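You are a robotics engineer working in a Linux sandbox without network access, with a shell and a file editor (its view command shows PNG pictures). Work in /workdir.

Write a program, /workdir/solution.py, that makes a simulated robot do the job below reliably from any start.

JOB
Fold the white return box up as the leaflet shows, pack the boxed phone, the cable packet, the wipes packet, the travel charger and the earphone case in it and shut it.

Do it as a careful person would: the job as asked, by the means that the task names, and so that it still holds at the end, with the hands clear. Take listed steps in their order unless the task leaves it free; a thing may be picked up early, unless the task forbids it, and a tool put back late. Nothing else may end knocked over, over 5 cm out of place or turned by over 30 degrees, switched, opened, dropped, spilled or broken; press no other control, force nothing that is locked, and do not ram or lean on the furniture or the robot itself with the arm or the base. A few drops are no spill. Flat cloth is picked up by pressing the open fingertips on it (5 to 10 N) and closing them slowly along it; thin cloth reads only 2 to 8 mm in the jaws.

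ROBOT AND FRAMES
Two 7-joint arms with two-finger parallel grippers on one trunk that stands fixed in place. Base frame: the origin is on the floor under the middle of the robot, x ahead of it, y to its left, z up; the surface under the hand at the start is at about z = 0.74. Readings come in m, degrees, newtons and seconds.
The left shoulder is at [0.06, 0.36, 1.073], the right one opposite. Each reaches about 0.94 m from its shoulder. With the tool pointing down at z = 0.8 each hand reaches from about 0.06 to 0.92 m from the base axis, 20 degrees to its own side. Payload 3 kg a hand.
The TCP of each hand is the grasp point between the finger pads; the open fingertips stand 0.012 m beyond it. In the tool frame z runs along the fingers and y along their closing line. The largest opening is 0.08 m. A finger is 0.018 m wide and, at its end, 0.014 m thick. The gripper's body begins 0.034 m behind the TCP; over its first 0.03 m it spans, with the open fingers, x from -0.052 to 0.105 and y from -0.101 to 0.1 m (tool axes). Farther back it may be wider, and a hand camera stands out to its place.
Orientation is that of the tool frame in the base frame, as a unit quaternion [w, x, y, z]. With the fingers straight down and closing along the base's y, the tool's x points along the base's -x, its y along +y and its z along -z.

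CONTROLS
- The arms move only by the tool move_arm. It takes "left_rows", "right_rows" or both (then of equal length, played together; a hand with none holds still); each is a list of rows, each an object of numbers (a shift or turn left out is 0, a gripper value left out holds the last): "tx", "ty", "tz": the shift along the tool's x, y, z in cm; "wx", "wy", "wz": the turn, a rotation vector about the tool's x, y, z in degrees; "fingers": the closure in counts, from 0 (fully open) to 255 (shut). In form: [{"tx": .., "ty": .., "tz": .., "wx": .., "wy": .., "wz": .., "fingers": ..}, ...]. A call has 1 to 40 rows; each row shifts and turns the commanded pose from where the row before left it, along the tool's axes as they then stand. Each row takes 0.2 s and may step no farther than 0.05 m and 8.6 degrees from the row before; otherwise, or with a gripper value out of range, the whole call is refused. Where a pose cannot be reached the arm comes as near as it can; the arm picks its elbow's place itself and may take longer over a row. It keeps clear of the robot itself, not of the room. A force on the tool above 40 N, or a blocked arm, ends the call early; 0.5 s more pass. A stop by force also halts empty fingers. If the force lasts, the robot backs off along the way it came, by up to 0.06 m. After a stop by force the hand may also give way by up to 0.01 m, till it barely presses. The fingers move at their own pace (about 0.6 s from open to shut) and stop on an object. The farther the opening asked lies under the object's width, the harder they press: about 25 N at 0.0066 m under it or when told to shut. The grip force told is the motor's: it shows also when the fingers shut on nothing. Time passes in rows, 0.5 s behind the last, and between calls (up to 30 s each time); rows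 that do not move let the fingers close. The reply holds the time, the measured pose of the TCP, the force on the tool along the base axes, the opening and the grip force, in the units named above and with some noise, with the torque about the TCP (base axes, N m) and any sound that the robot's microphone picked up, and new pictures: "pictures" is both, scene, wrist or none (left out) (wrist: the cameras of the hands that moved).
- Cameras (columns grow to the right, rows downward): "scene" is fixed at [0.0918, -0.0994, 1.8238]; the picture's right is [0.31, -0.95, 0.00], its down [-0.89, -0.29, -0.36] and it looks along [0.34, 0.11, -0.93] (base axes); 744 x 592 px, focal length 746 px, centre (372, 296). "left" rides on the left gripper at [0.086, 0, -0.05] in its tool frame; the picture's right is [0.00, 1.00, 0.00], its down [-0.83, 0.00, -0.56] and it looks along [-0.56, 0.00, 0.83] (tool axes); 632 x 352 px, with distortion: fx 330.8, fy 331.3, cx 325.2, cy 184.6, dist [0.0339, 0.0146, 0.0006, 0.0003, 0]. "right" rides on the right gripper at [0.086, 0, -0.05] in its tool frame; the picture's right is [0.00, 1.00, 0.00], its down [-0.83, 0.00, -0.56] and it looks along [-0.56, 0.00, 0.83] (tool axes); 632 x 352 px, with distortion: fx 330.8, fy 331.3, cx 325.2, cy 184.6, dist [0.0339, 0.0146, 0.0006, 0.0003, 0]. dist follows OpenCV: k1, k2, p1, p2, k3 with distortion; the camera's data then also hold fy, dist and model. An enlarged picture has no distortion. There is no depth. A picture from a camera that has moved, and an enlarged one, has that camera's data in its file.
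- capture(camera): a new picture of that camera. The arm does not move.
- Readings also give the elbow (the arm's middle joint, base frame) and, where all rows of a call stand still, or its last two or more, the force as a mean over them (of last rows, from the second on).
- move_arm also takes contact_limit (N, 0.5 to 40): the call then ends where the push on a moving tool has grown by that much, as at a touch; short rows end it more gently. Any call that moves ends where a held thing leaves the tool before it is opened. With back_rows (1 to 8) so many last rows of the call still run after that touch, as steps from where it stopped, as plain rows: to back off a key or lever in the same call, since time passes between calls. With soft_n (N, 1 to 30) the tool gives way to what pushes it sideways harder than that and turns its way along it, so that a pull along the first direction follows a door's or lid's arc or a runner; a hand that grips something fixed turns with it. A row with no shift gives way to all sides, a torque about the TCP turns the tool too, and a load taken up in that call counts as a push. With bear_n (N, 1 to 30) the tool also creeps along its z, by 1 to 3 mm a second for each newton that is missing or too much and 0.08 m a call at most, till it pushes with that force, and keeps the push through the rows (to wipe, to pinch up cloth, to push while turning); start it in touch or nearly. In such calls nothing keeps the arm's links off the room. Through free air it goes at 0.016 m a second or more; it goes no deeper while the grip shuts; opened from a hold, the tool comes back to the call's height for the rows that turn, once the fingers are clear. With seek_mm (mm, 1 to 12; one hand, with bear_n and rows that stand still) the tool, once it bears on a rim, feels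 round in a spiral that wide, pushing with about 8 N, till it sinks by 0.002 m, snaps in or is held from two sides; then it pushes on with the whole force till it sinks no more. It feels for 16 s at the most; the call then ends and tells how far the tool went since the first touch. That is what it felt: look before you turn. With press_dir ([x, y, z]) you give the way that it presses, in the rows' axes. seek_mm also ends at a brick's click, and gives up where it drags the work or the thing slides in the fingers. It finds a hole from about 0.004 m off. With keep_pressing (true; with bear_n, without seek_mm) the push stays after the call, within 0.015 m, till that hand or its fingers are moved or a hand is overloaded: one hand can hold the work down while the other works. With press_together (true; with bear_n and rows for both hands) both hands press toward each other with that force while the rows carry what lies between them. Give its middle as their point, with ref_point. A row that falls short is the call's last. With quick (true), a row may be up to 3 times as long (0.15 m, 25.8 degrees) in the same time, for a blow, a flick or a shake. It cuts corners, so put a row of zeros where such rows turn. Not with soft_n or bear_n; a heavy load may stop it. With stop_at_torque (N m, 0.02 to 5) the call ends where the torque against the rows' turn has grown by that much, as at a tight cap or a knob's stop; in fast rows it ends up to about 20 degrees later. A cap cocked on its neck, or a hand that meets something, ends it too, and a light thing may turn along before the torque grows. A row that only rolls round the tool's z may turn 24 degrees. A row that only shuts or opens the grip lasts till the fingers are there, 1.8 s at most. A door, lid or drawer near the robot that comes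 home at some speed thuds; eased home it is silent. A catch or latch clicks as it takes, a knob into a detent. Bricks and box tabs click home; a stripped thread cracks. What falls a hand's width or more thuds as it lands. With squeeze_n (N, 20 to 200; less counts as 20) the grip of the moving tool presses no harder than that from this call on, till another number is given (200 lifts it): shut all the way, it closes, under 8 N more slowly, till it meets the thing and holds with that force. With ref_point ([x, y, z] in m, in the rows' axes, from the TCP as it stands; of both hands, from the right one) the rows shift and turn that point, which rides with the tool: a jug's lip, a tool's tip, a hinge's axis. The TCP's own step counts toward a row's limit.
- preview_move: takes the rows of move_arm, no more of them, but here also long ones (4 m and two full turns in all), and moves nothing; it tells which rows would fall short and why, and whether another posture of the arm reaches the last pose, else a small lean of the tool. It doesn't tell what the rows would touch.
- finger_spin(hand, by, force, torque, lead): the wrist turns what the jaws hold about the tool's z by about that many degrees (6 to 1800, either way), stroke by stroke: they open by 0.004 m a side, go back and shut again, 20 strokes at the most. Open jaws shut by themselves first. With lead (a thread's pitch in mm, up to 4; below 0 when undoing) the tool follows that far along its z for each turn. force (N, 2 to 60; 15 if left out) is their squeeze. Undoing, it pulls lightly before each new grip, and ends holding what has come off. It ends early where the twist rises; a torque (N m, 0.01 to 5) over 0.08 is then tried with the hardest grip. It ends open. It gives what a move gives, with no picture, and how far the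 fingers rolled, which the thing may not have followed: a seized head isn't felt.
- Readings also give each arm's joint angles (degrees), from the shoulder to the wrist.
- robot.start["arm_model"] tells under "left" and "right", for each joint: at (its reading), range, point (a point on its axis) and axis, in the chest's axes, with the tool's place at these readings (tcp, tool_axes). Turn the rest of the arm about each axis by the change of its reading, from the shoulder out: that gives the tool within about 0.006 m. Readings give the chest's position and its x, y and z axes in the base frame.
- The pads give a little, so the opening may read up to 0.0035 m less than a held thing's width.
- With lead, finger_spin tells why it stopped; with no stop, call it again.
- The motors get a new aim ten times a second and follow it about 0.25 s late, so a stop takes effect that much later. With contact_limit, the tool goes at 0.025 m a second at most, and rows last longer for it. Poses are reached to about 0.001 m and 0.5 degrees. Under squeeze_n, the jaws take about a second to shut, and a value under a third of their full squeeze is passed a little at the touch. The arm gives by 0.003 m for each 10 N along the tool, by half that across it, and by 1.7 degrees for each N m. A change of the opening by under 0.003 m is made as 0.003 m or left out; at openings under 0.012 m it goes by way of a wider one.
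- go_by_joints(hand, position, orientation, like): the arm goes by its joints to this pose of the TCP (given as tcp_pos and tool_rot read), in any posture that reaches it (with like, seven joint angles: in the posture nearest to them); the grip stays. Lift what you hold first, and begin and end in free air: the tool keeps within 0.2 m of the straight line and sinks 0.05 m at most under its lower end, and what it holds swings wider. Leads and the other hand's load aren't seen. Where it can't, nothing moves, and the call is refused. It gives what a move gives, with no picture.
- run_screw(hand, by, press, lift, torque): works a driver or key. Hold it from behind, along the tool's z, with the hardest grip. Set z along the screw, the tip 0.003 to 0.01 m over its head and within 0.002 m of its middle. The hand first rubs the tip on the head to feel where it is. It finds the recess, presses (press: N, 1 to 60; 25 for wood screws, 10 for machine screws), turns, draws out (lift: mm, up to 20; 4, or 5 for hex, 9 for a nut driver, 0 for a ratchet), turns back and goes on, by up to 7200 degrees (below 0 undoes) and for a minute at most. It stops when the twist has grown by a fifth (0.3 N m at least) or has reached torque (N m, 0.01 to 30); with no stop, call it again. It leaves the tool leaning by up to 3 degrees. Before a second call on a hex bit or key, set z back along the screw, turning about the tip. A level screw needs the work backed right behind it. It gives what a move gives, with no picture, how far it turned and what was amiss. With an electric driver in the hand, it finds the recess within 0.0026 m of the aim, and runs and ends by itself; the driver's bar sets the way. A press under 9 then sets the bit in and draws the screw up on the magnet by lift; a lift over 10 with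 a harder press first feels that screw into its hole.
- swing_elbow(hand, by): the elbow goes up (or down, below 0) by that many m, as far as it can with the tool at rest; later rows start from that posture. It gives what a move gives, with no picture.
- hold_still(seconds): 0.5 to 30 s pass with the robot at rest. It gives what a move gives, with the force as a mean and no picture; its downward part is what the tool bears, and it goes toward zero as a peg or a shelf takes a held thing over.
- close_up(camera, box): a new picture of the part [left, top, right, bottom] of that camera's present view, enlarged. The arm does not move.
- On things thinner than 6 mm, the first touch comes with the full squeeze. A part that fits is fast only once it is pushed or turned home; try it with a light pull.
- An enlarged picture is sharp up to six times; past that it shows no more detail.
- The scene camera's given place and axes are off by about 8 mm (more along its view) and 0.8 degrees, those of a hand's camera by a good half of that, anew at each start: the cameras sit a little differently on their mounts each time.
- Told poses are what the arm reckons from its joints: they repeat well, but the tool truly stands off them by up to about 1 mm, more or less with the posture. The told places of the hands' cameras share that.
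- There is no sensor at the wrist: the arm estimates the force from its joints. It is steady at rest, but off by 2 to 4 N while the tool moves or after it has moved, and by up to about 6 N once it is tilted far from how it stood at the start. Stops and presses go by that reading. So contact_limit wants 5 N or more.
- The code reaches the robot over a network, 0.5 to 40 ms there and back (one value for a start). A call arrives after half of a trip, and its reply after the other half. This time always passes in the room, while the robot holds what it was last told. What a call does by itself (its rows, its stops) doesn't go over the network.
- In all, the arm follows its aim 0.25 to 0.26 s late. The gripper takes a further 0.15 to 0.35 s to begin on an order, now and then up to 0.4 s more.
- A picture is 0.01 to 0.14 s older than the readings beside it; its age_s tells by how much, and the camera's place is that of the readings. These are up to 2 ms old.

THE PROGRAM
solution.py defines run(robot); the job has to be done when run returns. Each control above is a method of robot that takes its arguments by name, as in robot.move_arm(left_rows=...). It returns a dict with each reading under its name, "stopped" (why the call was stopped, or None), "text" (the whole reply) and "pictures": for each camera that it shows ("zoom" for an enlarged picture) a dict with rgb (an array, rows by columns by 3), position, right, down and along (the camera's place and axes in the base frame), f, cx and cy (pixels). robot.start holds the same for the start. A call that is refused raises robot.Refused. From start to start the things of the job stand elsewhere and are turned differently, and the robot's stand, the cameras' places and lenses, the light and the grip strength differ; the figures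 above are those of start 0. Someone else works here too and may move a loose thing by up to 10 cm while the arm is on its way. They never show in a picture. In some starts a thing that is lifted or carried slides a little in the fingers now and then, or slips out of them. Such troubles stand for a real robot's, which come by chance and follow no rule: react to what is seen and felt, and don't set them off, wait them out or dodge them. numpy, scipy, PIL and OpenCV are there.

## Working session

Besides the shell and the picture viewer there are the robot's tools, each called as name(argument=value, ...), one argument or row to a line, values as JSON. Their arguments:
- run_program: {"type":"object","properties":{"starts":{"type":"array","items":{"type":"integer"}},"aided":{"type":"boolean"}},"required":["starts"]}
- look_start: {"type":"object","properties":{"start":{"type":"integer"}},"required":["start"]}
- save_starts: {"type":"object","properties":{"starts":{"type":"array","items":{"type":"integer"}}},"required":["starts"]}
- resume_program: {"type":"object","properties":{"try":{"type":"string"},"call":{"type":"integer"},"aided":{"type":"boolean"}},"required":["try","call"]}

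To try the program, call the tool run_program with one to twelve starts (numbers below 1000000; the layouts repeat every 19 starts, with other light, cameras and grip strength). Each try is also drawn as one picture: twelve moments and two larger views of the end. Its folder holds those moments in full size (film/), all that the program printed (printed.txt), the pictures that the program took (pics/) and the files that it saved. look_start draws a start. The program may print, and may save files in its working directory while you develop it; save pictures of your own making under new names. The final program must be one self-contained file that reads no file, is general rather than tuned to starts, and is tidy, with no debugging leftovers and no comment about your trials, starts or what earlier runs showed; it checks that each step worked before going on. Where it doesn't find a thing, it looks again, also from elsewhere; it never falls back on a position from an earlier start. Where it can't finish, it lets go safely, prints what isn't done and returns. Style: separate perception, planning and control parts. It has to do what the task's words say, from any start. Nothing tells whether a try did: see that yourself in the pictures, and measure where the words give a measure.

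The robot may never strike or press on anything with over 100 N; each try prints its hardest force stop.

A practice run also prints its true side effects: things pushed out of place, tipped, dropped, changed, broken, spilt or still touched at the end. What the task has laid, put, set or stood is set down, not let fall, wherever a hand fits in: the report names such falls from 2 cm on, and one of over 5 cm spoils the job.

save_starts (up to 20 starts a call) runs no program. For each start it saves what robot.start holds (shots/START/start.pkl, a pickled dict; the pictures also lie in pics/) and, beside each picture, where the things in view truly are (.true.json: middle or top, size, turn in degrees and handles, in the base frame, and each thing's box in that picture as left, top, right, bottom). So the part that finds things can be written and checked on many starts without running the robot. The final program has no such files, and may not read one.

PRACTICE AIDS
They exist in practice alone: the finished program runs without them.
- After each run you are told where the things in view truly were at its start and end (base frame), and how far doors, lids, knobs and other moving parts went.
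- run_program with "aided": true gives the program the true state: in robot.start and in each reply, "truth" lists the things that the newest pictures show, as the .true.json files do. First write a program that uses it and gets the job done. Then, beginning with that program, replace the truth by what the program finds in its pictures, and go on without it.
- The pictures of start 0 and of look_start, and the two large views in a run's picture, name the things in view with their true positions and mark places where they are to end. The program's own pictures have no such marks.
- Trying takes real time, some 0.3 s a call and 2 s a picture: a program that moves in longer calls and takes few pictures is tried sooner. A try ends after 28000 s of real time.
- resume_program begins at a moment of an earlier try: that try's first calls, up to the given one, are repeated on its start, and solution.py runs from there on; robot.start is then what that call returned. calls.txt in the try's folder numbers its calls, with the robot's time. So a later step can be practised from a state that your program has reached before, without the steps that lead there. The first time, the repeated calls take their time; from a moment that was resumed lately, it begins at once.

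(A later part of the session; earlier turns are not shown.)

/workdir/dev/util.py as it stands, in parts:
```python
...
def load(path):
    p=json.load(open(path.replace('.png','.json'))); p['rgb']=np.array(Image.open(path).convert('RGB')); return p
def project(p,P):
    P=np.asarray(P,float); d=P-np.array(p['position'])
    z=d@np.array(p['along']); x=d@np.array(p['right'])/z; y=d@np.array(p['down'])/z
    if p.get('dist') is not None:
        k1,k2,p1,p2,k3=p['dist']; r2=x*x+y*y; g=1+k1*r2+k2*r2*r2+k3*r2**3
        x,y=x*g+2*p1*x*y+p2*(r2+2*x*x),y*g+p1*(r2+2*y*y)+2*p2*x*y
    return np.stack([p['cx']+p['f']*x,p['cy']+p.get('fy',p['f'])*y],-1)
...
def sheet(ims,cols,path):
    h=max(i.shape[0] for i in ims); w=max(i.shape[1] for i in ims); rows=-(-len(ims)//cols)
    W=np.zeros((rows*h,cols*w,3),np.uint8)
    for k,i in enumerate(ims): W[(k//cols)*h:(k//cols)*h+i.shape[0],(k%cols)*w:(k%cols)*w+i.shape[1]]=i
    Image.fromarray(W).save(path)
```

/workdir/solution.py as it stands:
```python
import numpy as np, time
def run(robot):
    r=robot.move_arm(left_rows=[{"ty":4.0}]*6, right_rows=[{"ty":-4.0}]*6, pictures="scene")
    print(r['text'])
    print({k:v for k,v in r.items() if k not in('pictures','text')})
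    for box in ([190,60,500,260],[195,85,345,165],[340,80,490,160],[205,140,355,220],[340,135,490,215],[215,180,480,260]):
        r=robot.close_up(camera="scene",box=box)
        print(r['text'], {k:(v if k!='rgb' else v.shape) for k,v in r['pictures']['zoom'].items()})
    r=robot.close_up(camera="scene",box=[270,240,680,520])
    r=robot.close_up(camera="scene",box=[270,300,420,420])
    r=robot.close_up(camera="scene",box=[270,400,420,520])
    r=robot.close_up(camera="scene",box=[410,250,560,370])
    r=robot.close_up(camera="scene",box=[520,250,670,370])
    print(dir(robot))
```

View /workdir/pics/top.png

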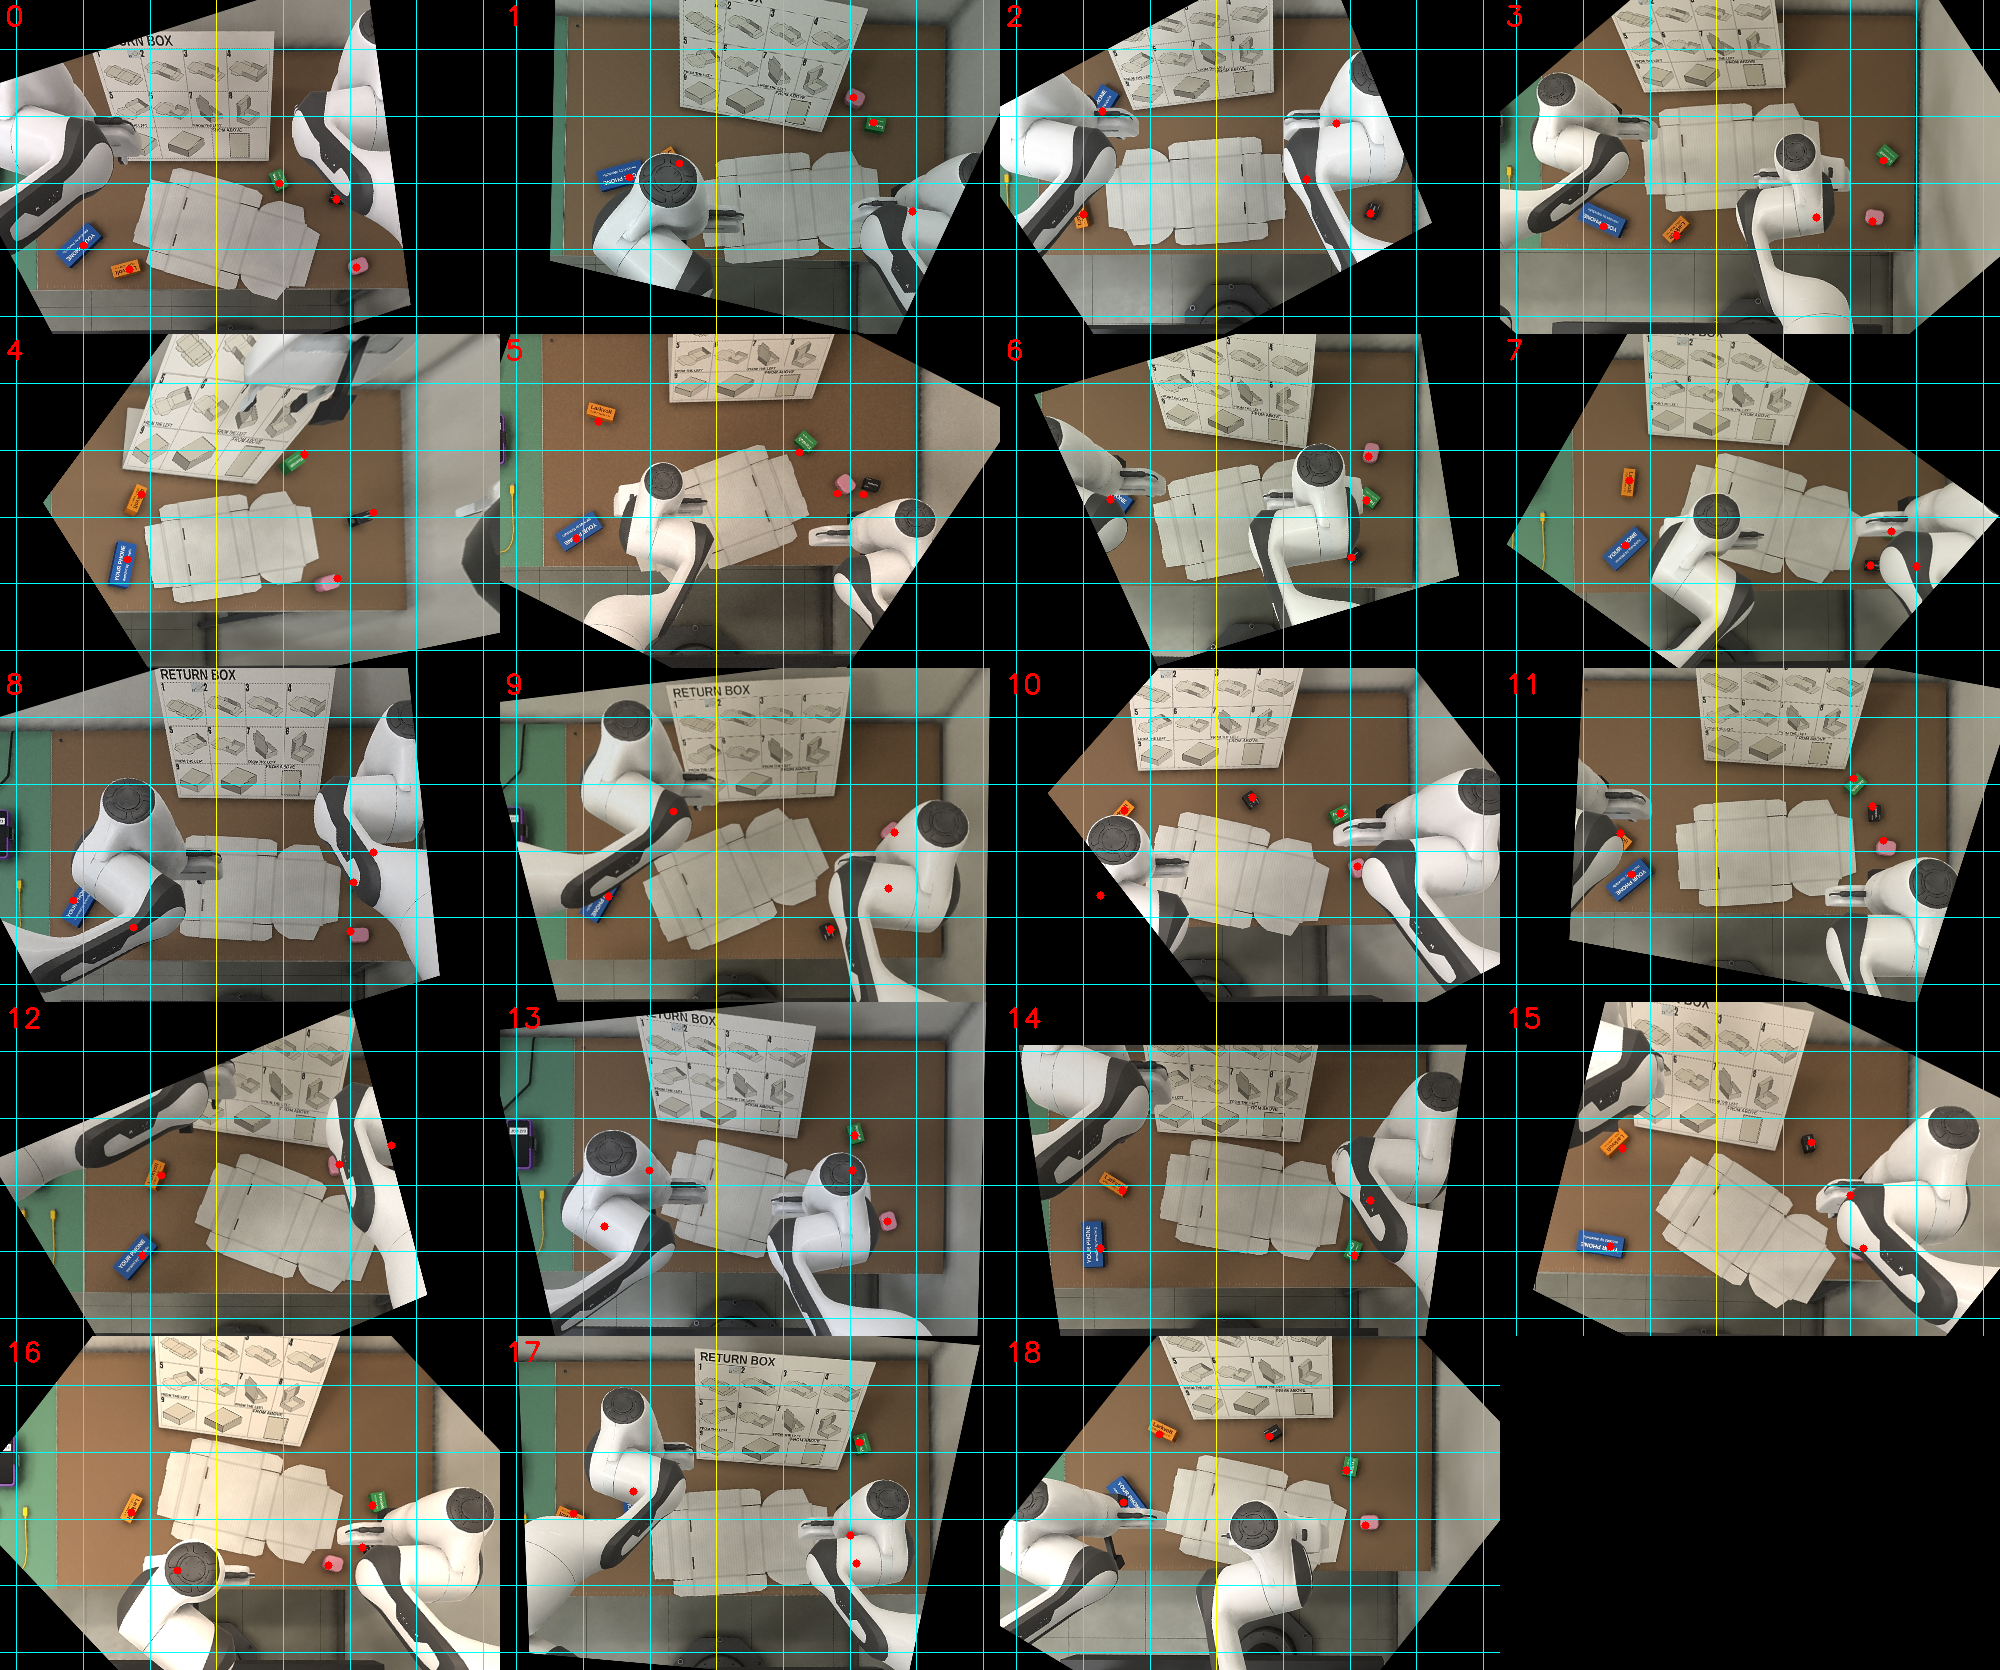

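```bash
cd /workdir; cat > /tmp/a.py <<'E'
import sys; sys.path.insert(0,'dev')
from util import *
res=0.0003
xs=np.arange(-0.17,0.17,res); ys=np.arange(-0.21,0.35,res)
X,Y=np.meshgrid(xs,ys,indexing='ij')
c=np.array([0.534,-0.162]); a=np.radians(-173)
W=np.stack([c[0]+np.cos(a)*X-np.sin(a)*Y,c[1]+np.sin(a)*X+np.cos(a)*Y,np.full_like(X,0.743)],-1)
out=np.zeros(X.shape+(3,),np.uint8)
for k in [8,9,10,11,12]:
    p=load(f'runs/002_start1/pics/{k:03d}_zoom.png')
    uv=project(p,W).astype(np.float32)
    im=cv2.remap(p['rgb'],uv[...,0]-0.5,uv[...,1]-0.5,cv2.INTER_CUBIC)
    m=(uv[...,0]>2)&(uv[...,0]<742)&(uv[...,1]>2)&(uv[...,1]<590)
    out[m]=im[m]
Image.fromarray(out).save('pics/rect.png')
g=(out[...,2]>85).astype(np.uint8)
cs,_=cv2.findContours(g,cv2.RETR_LIST,cv2.CHAIN_APPROX_NONE)
for cc in cs:
    if cv2.contourArea(cc)>300:
        q=cv2.approxPolyDP(cc,2.0,True)[:,0]
        print([(round(float(xs[j]*1000),1),round(float(ys[i]*1000),1)) for i,j in q])
E
python3 /tmp/a.py
```

```text
[(41.5, -92.4), (42.1, -87.6), (79.3, -88.2), (79.9, -89.4), (79.3, -93.6)]
[(-72.8, -90.0), (-72.5, -85.2), (-34.7, -86.4), (-35.3, -91.2)]
[(-97.4, -207.3), (-74.9, -207.9), (-73.4, -210.0), (-39.8, -210.0), (-38.6, -208.5), (17.5, -210.0), (98.5, -210.0), (103.0, -153.6), (107.2, -153.3), (108.4, -104.1), (106.9, -98.1), (107.8, -98.1), (107.8, -95.7), (110.8, -95.7), (109.3, -156.0), (147.7, -156.9), (158.5, -136.8), (159.4, -97.2), (161.2, -96.9), (163.0, -9.0), (164.2, 12.6), (163.9, 31.5), (165.4, 64.2), (163.0, 65.1), (163.6, 105.9), (154.0, 125.4), (116.2, 126.3), (115.3, 125.1), (114.4, 66.0), (112.6, 65.1), (111.7, 65.7), (110.8, 69.6), (112.3, 122.7), (109.0, 123.0), (108.1, 123.9), (109.3, 129.3), (115.9, 130.5), (126.4, 136.8), (134.2, 144.9), (145.6, 161.1), (154.6, 177.9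), (156.4, 252.3), (112.0, 271.2), (112.3, 277.2), (111.1, 278.1), (106.9, 278.1), (106.0, 279.0), (95.2, 323.7), (-68.3, 326.4), (-80.9, 282.6), (-81.8, 281.7), (-85.7, 282.0), (-86.9, 281.1), (-86.9, 275.1), (-132.5, 257.7), (-134.3, 183.6), (-125.6, 165.3), (-116.3, 150.6), (-107.3, 140.7), (-98.9, 135.0), (-90.8, 133.2), (-90.5, 127.2), (-94.7, 126.9), (-95.6, 78.3), (-96.8, 69.6), (-99.8, 69.9), (-98.6, 130.2), (-136.4, 130.8), (-147.2, 110.7), (-148.1, 71.1), (-149.9, 70.8), (-152.6, -7.8), (-154.1, -90.3), (-152.3, -90.6), (-153.5, -130.5), (-143.9, -150.9), (-105.5, -151.5), (-104.0, -91.2), (-100.7, -91.8), (-100.4, -94.8), (-102.2, -100.2), (-103.1, -149.1), (-98.9, -149.4)]
```

View /workdir/pics/rect.png

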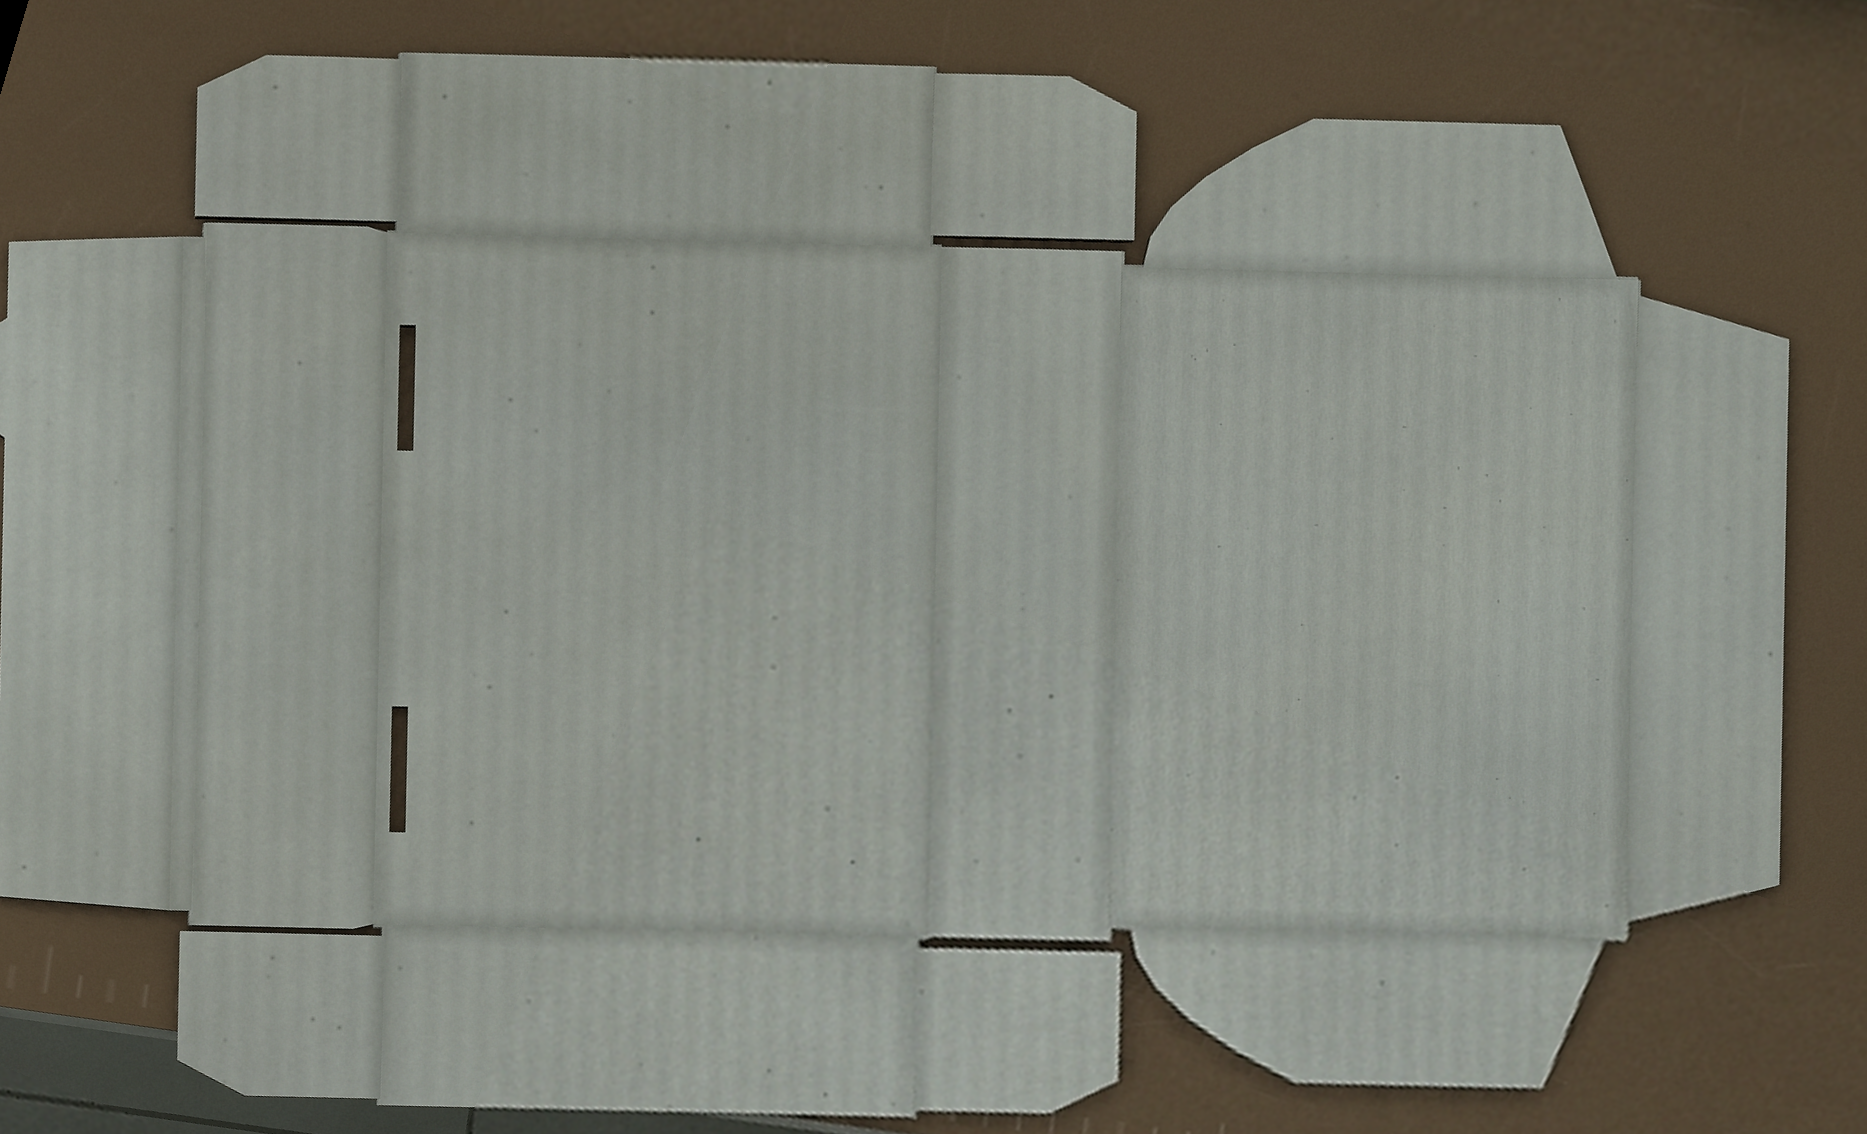

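```bash
cd /workdir; cat > dev/lib.py <<'E'
import numpy as np, cv2, time
from scipy.spatial.transform import Rotation as Rot
np.set_printoptions(precision=4,suppress=True,linewidth=200)
def rv(v): return Rot.from_rotvec(np.radians(np.asarray(v,float))).as_matrix()
def Rx(a): return rv([a,0,0])
def Ry(a): return rv([0,a,0])
def Rz(a): return rv([0,0,a])
def quat(q): return Rot.from_quat([q[1],q[2],q[3],q[0]]).as_matrix()
def toquat(R):
    q=Rot.from_matrix(R).as_quat(); return [float(q[3]),float(q[0]),float(q[1]),float(q[2])]
def logR(R): return np.degrees(Rot.from_matrix(R).as_rotvec())
DOWN=np.diag([-1.,1,-1])
def V(*a): return np.array(a,float)
def unit(v): v=np.asarray(v,float); return v/np.linalg.norm(v)
def axes(z,x):
    z=unit(z); x=np.asarray(x,float); x=unit(x-z*(x@z)); return np.column_stack([x,np.cross(z,x),z])
def counts(w): return int(round(255*(1-np.clip(w,0,0.08)/0.08)))
class Bot:
    def __init__(s,robot):
        s.r=robot; s.last=robot.start; s.cmd={}; s.n=0; s.T={}
        for h in('left','right'): s.sync(h)
        s.note(robot.start)
    def note(s,r):
        if 'left_tcp_pos' in r: s.last=r
        for t in r.get('truth') or []: s.T[t['name'].replace('white return box ','')]=t
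    def meas(s,h): return V(*s.last[h+'_tcp_pos']),quat(s.last[h+'_tool_rot'])
    def force(s,h): return V(*s.last[h+'_ft_force'])
    def sync(s,h): s.cmd[h]=s.meas(h)
    def plan(s,h,wps,step,turn):
        p,R=s.cmd[h]; out=[]
        for w in wps:
            p1=p if w[0] is None else np.asarray(w[0],float); R1=R if w[1] is None else w[1]
            f=w[2] if len(w)>2 else None
            d=logR(R.T@R1); n=max(1,int(np.ceil(max(np.linalg.norm(p1-p)/step,np.linalg.norm(d)/turn)-1e-6)))
            for k in range(1,n+1): out.append((p+(p1-p)*k/n,R@rv(d*k/n),f))
            p,R=p1,R1
        return out
    def go(s,left=None,right=None,step=0.04,turn=8,say=None,**kw):
        P={h:s.plan(h,w,step,turn) for h,w in(('left',left),('right',right)) if w}
        n=max(len(v) for v in P.values())
        for v in P.values(): v+= [v[-1]]*(n-len(v))
        pics=kw.pop('pictures',None)
        for a in range(0,n,40):
            args={}
            for h,v in P.items():
                p,R=s.cmd[h]; rows=[]
                for p1,R1,f in v[a:a+40]:
                    t=R.T@(p1-p)*100; w=logR(R.T@R1)
                    row=dict(zip(('tx','ty','tz','wx','wy','wz'),map(float,(*t,*w))))
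                    if f is not None: row['fingers']=counts(f)
                    rows.append(row); p,R=p1,R1
                s.cmd[h]=(p,R); args[h+'_rows']=rows
            if pics and a+40>=n: args['pictures']=pics
            r=s.r.move_arm(**args,**kw); s.note(r); s.n+=1
            extra=[l for l in r['text'].split('\n') if not l.startswith(('t:','left_','right_','chest','left joints','right joints','stops so far'))]
            if say or extra:
                print(f"[{s.n}] t={r['t']} {say or ''}",*extra)
                for h in P:
                    p,R=s.meas(h); print('     ',h,'p',p,'err mm',np.round((p-s.cmd[h][0])*1000,1),'deg',np.round(logR(R@s.cmd[h][1].T),1),'F',s.force(h),'w',r[h+'_gripper_width'],'q',r[h+'_joint angles'])
            if r['stopped']:
                for h in P: s.sync(h)
                break
        return r
    def shot(s,cam='scene',box=None):
        r=s.r.capture(camera=cam) if box is None else s.r.close_up(camera=cam,box=[int(b) for b in box]); s.note(r); s.n+=1
        return r['pictures'][cam if box is None else 'zoom']
    def zoom(s,P,half,cam='scene'):
        uv=project(s.r.start['pictures'].get('scene') if 'scene' in s.r.start.get('pictures',{}) else s.scene(),P)
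        return s.shot(cam,[max(0,uv[0]-half),max(0,uv[1]-half*0.8),min(743,uv[0]+half),min(591,uv[1]+half*0.8)])
    def scene(s):
        if not hasattr(s,'_sc'): s._sc=s.shot('scene')
        return s._sc
    def angles(s,say=''):
        print('   ANG',say,{k:t['now'] for k,t in s.T.items() if 'now' in t and abs(t['now'])>0.5},[s.T['white return box'].get(k) for k in('centre','yaw','tilt')] if 'white return box' in s.T else '')
def project(p,P):
    P=np.asarray(P,float); d=P-np.array(p['position'])
    z=d@np.array(p['along']); x=d@np.array(p['right'])/z; y=d@np.array(p['down'])/z
    if p.get('dist') is not None:
        k1,k2,p1,p2,k3=p['dist']; r2=x*x+y*y; g=1+k1*r2+k2*r2*r2+k3*r2**3
        x,y=x*g+2*p1*x*y+p2*(r2+2*x*x),y*g+p1*(r2+2*y*y)+2*p2*x*y
    return np.stack([p['cx']+p['f']*x,p['cy']+p.get('fy',p['f'])*y],-1)
PIV={'inner wall':(0,-.141),'wall top':(0,-.1345),'front wall':(0,-.0815),'back wall':(0,.0815),'lid':(0,.1345),'lid flap':(0,.288),
 'left side':(-.1015,0),'right side':(.1015,0),'left lid wing':(-.097,.2115),'right lid wing':(.097,.2115),
 'left back ear':(-.1287,.078),'right back ear':(.1287,.078),'left front ear':(-.1287,-.078),'right front ear':(.1287,-.078)}
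def flatpose(T):
    A=[(0,0)];B=[T['white return box']['centre'][:2]]
    for k,v in PIV.items():
        if k in T: A.append(v); B.append(T[k]['pivot'][:2])
    A=np.array(A);B=np.array(B);a=A-A.mean(0);b=B-B.mean(0)
    th=np.arctan2((a[:,0]*b[:,1]-a[:,1]*b[:,0]).sum(),(a*b).sum()); R=Rz(np.degrees(th))
    c=np.append(B.mean(0)-R[:2,:2]@A.mean(0),0.74)
    return c,R
E
cat > dev/mk.sh <<'E'
#!/bin/bash
cat /workdir/dev/lib.py - > /workdir/solution.py
python3 -m py_compile /workdir/solution.py
E
chmod +x dev/mk.sh
dev/mk.sh <<'E'
def run(robot):
    b=Bot(robot)
    # left hand looks at the right hand's fingers
    RL=axes([0,-1,0],[0,0,1])@Ry(25)
    b.go(left=[(V(.45,.25,1.0),None)],right=[(V(.45,-.15,1.0),None)],say='a')
    RL=axes([0,-1,-0.1],[-1,0,0])
    b.go(left=[(V(.45,.13,.97),RL)],right=[(V(.45,-.1,.97),Rz(90)@DOWN,0.04)],say='b')
    b.go(right=[(V(.49,-.03,.965),None)],say='c',pictures='both')
    p=b.shot('left'); uv=project(p,b.cmd['right'][0]); print(uv)
    def z(h): 
        uv=project(p,b.cmd['right'][0]); b.shot('left',[uv[0]-h*1.8,uv[1]-h,uv[0]+h*1.8,uv[1]+h])
    z(80)
    b.go(right=[(None,None,0.0),(None,None),(None,None),(None,None)],say='shut'); z(60)
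    b.go(right=[(V(.49,-.06,.965),Rz(0)@DOWN)],say='d'); z(60); b.shot('left'); b.shot('scene')
E
```

```text
(no output)
```

run_program(
  starts=[8],
  aided=true,
)

```text
start 8: the program ran to its end; ended at 11 s after 11 calls; force stops 0; side effects: none; picture: runs/003_start8/film.png
truly, at the start (base frame, m): white return box middle [0.502, -0.014, 0.741], turned 177.0 degrees; boxed phone middle [0.452, 0.429, 0.748], turned -30.0 degrees; white return box inside top [0.502, -0.015, 0.743], turned 177.0 degrees; cable packet middle [0.37, 0.25, 0.75], turned -161.0 degrees; wipes packet middle [0.507, -0.411, 0.749], turned -101.0 degrees; travel charger middle [0.595, -0.471, 0.751], turned -32.0 degrees; earphone case middle [0.358, -0.402, 0.751], turned -89.0 degrees; white return box lid flap middle [0.484, -0.323, 0.741], turned to 0.0 degrees (shut 90.0, open 0.0); white return box lid middle [0.49, -0.225, 0.741], turned to 0.0 degrees (shut 90.0, open 0.0); white return box left lid wing middle [0.607, -0.235, 0.741], turned to 0.0 degrees (shut 90.0, open 0.0); white return box right front ear middle [0.381, 0.101, 0.741], turned to -0.0 degrees (shut 90.0, open 0.0); white return box right side middle [0.374, -0.006, 0.741], turned to 0.0 degrees (shut 90.0, open 0.0); white return box front wall middle [0.509, 0.094, 0.741], turned to -0.0 degrees (shut 90.0, open 0.0); white return box wall top middle [0.51, 0.124, 0.741], turned to -0.0 degrees (shut 90.0, open 0.0); white return box inner wall middle [0.512, 0.153, 0.741], turned to -0.0 degrees (shut 90.0, open 0.0); white return box right lid wing middle [0.372, -0.221, 0.741], turned to 0.0 degrees (shut 90.0, open 0.0)
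truly, at the end (base frame, m): white return box middle [0.502, -0.014, 0.741], turned 177.0 degrees; boxed phone middle [0.452, 0.429, 0.748], turned -30.0 degrees; white return box inside top [0.502, -0.015, 0.743], turned 177.0 degrees; cable packet middle [0.37, 0.25, 0.75], turned -161.0 degrees; wipes packet middle [0.507, -0.411, 0.749], turned -101.0 degrees; travel charger middle [0.595, -0.471, 0.751], turned -32.0 degrees; white return box back wall middle [0.496, -0.122, 0.741], turned to -0.0 degrees (shut 90.0, open 0.0); white return box wall top middle [0.51, 0.124, 0.741], turned to -0.0 degrees (shut 90.0, open 0.0); white return box inner wall middle [0.512, 0.153, 0.741], turned to -0.0 degrees (shut 90.0, open 0.0); white return box front wall middle [0.509, 0.094, 0.741], turned to -0.0 degrees (shut 90.0, open 0.0); white return box right front ear middle [0.381, 0.101, 0.741], turned to -0.0 degrees (shut 90.0, open 0.0); white return box right side middle [0.374, -0.006, 0.741], turned to 0.0 degrees (shut 90.0, open 0.0); white return box right back ear middle [0.368, -0.114, 0.741], turned to 0.0 degrees (shut 90.0, open 0.0); white return box left side middle [0.63, -0.021, 0.741], turned to 0.0 degrees (shut 90.0, open 0.0); white return box left back ear middle [0.624, -0.129, 0.741], turned to 0.0 degrees (shut 90.0, open 0.0); white return box lid middle [0.49, -0.225, 0.741], turned to 0.0 degrees (shut 90.0, open 0.0)
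truly, parts that move: white return box lid flap turns from 90 (shut) to 0 (open) degrees: 0 at the start, 0 to 0 on the way, 0 at the end; white return box lid turns from 90 (shut) to 0 (open) degrees: 0 at the start, 0 to 0 on the way, 0 at the end; white return box left lid wing turns from 90 (shut) to 0 (open) degrees: 0 at the start, 0 to 0 on the way, 0 at the end; white return box right front ear turns from 90 (shut) to 0 (open) degrees: -0 at the start, -0 to -0 on the way, -0 at the end; white return box right side turns from 90 (shut) to 0 (open) degrees: 0 at the start, 0 to 0 on the way, 0 at the end; white return box front wall turns from 90 (shut) to 0 (open) degrees: -0 at the start, -0 to -0 on the way, -0 at the end; white return box wall top turns from 90 (shut) to 0 (open) degrees: -0 at the start, -0 to -0 on the way, -0 at the end; white return box inner wall turns from 90 (shut) to 0 (open) degrees: -0 at the start, -0 to -0 on the way, -0 at the end
[1] t=1.7 a
      left p [0.4499 0.2493 1.0002] err mm [-0.1 -0.7  0.2] deg [-0.2  0.  -0.1] F [ 0.9 -0.2 -0.9] w 0.08 q [20.9, -19.2, -5.3, 150.5, -2.1, 48.7, 17.2]
      right p [ 0.4493 -0.15    1.    ] err mm [-0.7  0.   0. ] deg [-0.1 -0.1 -0.1] F [ 1.  -1.  -0.3] w 0.08 q [9.4, -13.2, 19.0, 143.9, 5.4, 48.8, 24.3]
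[2] t=4.7 b
      left p [0.4507 0.1298 0.9701] err mm [ 0.7 -0.2  0.1] deg [-0.  -0.1  0.1] F [ 0.6 -2.8  0. ] w 0.08 q [40.8, 6.8, -35.8, 148.8, 94.0, 86.2, -64.1]
      right p [ 0.4508 -0.1005  0.9698] err mm [ 0.8 -0.5 -0.2] deg [-0.  -0.2  0. ] F [-0.3  1.1  0.4] w 0.04 q [18.7, -5.2, 14.9, 140.9, 1.9, 44.1, -57.8]
[3] t=5.8 c
      right p [ 0.4904 -0.0304  0.9654] err mm [ 0.4 -0.4  0.4] deg [-0.2  0.  -0.1] F [0.2 1.2 0.2] w 0.04 q [20.7, 7.1, 16.9, 126.7, -2.9, 46.6, -50.4]
[309.2366 167.0748]
[6] t=7.5 shut
      right p [ 0.4902 -0.0306  0.9649] err mm [ 0.2 -0.6 -0.1] deg [-0.2  0.  -0.1] F [0.4 0.6 0.6] w 0.0 q [20.7, 7.0, 16.9, 126.9, -2.9, 46.4, -50.4]
[8] t=10.5 d
      right p [ 0.4898 -0.0605  0.9648] err mm [-0.2 -0.5 -0.2] deg [ 0.  -0.2 -0. ] F [1.3 1.9 0.4] w 0.0 q [23.2, 4.1, 11.7, 130.6, -1.3, 45.3, 35.8]
```

```bash
cd /workdir; cat > dev/sh.py <<'E'
#!/usr/bin/env python3
# contact sheet: sh.py RUN [cols] [scale] [pattern...]
import sys,glob,os; sys.path.insert(0,'/workdir/dev')
from util import *
run=sys.argv[1]
d=sorted(glob.glob(f'/workdir/runs/{run}*'))[-1] if run!='last' else sorted(glob.glob('/workdir/runs/*'),key=os.path.getmtime)[-1]
cols=int(sys.argv[2]) if len(sys.argv)>2 else 3; sc=float(sys.argv[3]) if len(sys.argv)>3 else 1
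pats=sys.argv[4:] or ['*']
fs=sorted(set(f for p in pats for f in glob.glob(f'{d}/pics/{p}.png')))
if pats==['*']: fs=[f for f in fs if not os.path.basename(f).startswith('000')]
ims=[]
for f in fs:
    im=np.array(Image.open(f).convert('RGB')); im=cv2.resize(im,None,fx=sc,fy=sc,interpolation=cv2.INTER_AREA)
    cv2.putText(im,os.path.basename(f)[:-4],(3,14),0,0.5,(255,255,0),1); ims.append(im)
sheet(ims,cols,'/workdir/pics/s.png'); print(d,len(ims))
E
chmod +x dev/sh.py; dev/sh.py last 3 0.9
```

```text
/workdir/runs/003_start8 8
```

View /workdir/pics/s.png

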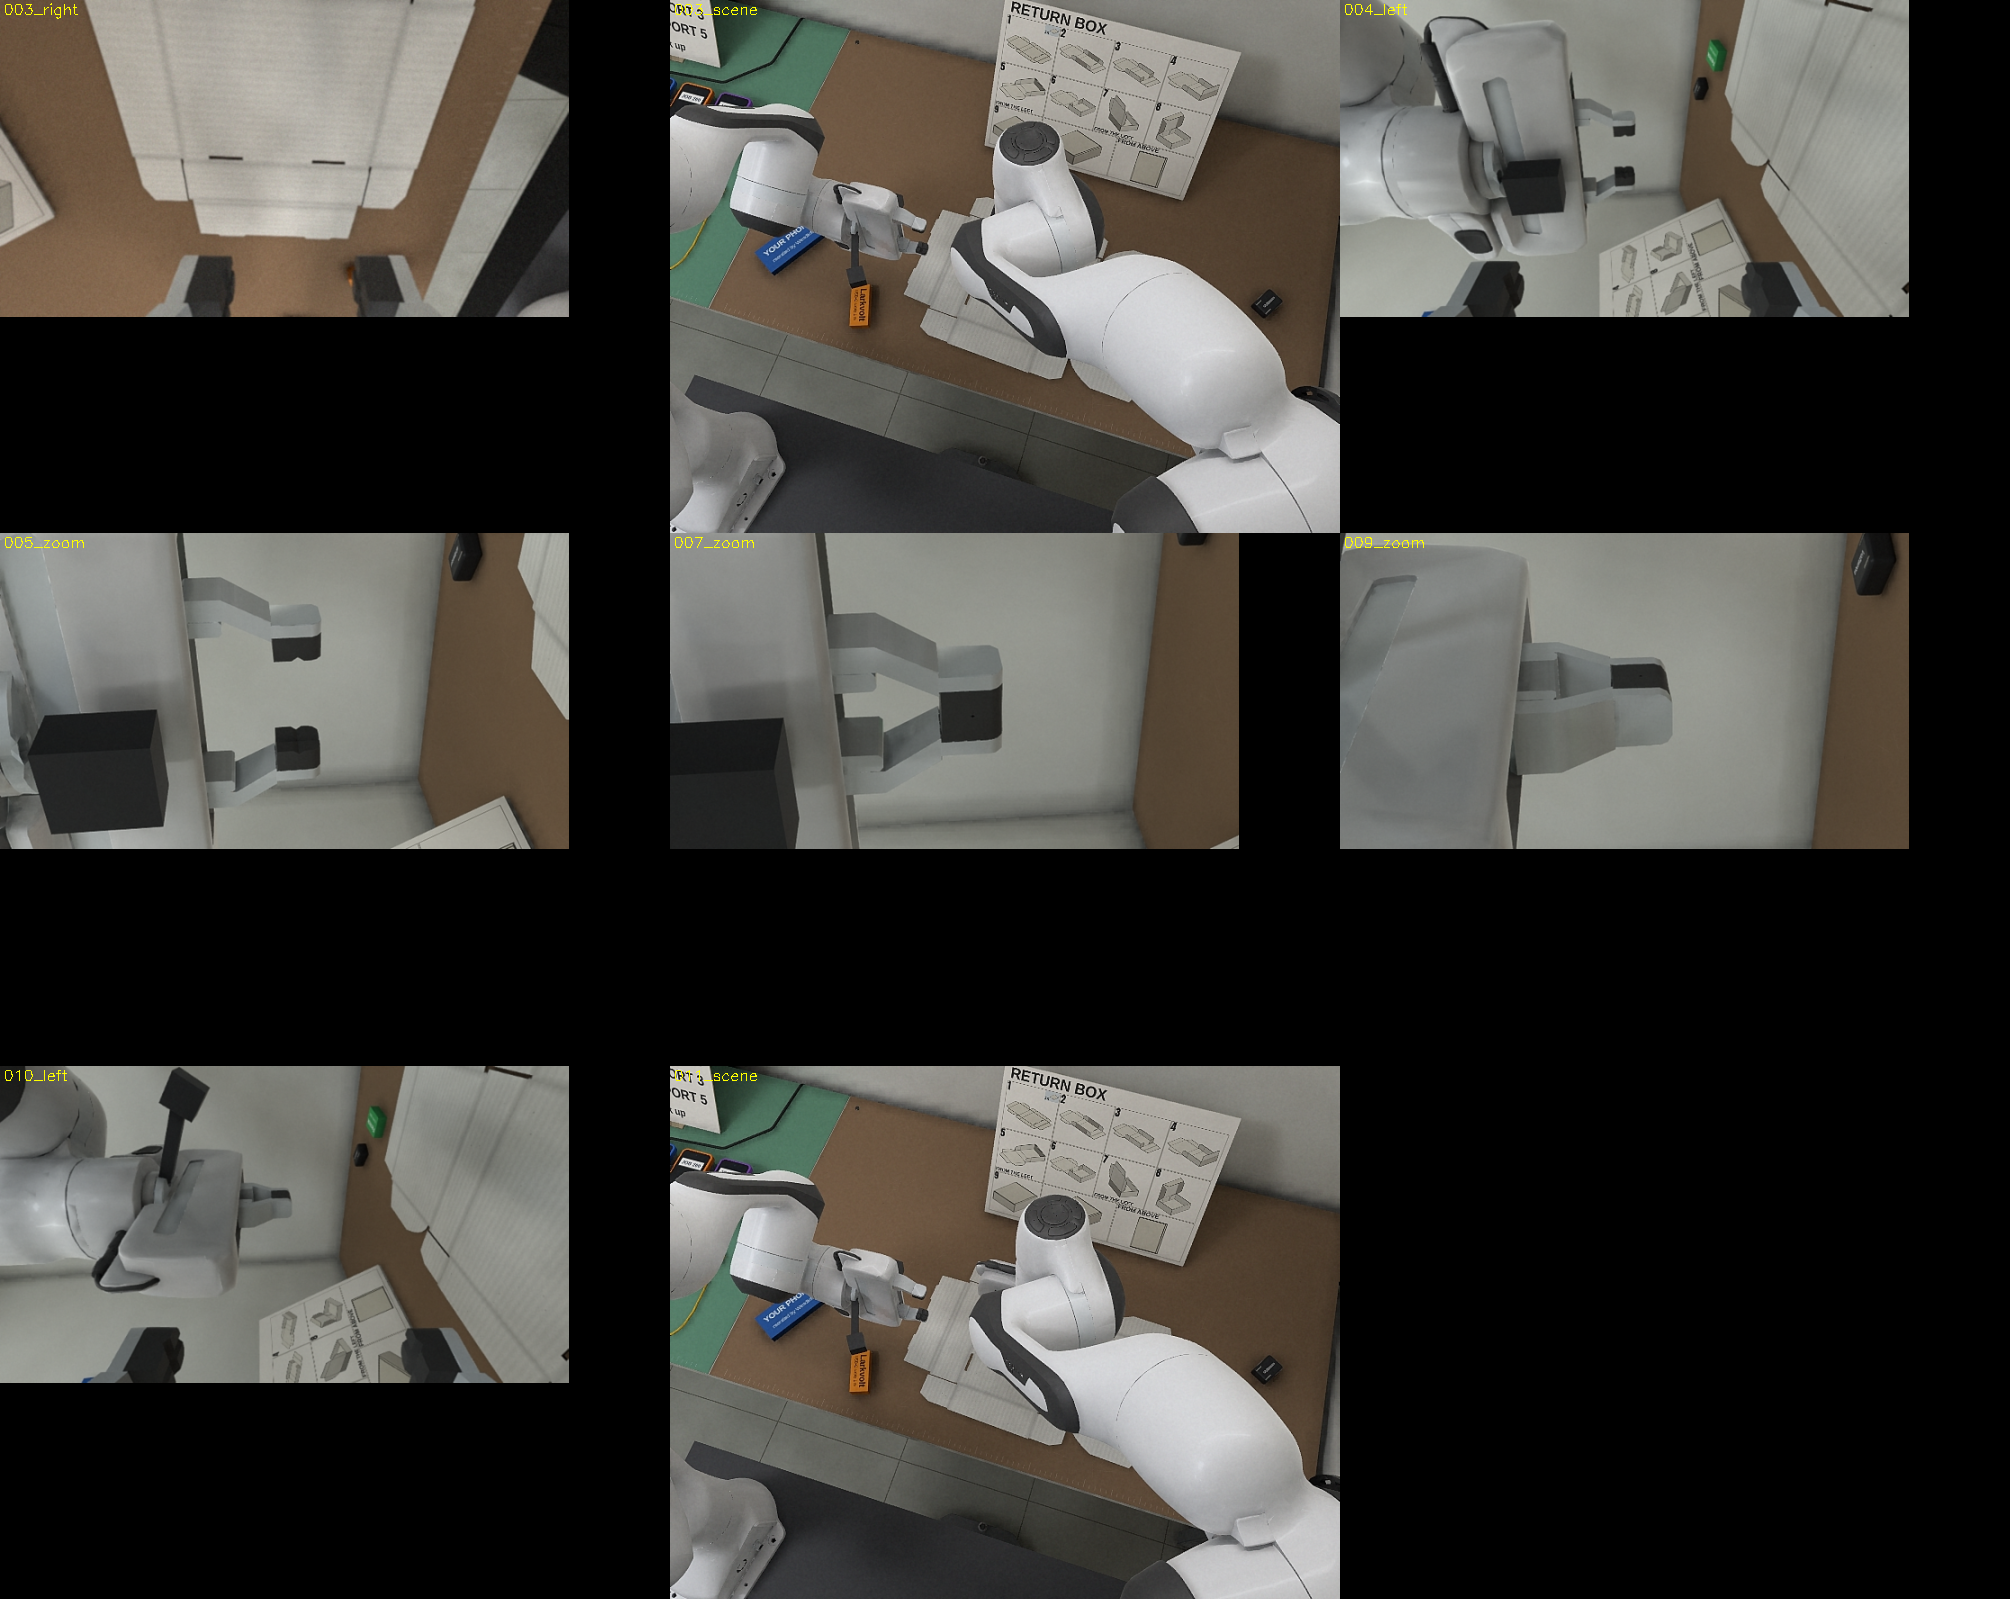

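```bash
cd /workdir; dev/mk.sh <<'E'
def run(robot):
    b=Bot(robot)
    P=V(.60,.30,.74)
    b.go(left=[(P+[0,0,.06],DOWN,0.0)],right=[(V(.45,-.35,1.0),None)])
    for name,R in [('0',DOWN)]+[(f'x{a}',DOWN@Rx(a)) for a in (5,10,15,20,25,-20)]+[(f'y{a}',DOWN@Ry(a)) for a in (-15,5,10,20,30,45,55)]:
        b.go(left=[(P+[0,0,.035],R)]); 
        b.go(left=[(P+[0,0,.022],R)])
        f0=b.force('left')
        r=b.go(left=[(P+[0,0,.003],R)],step=0.001,contact_limit=8)
        p,Rm=b.meas('left'); print('RES',name,p[2]-.74,b.force('left')-f0,logR(Rm@R.T))
        b.go(left=[(P+[0,0,.035],R)])
E
```

```text
(no output)
```

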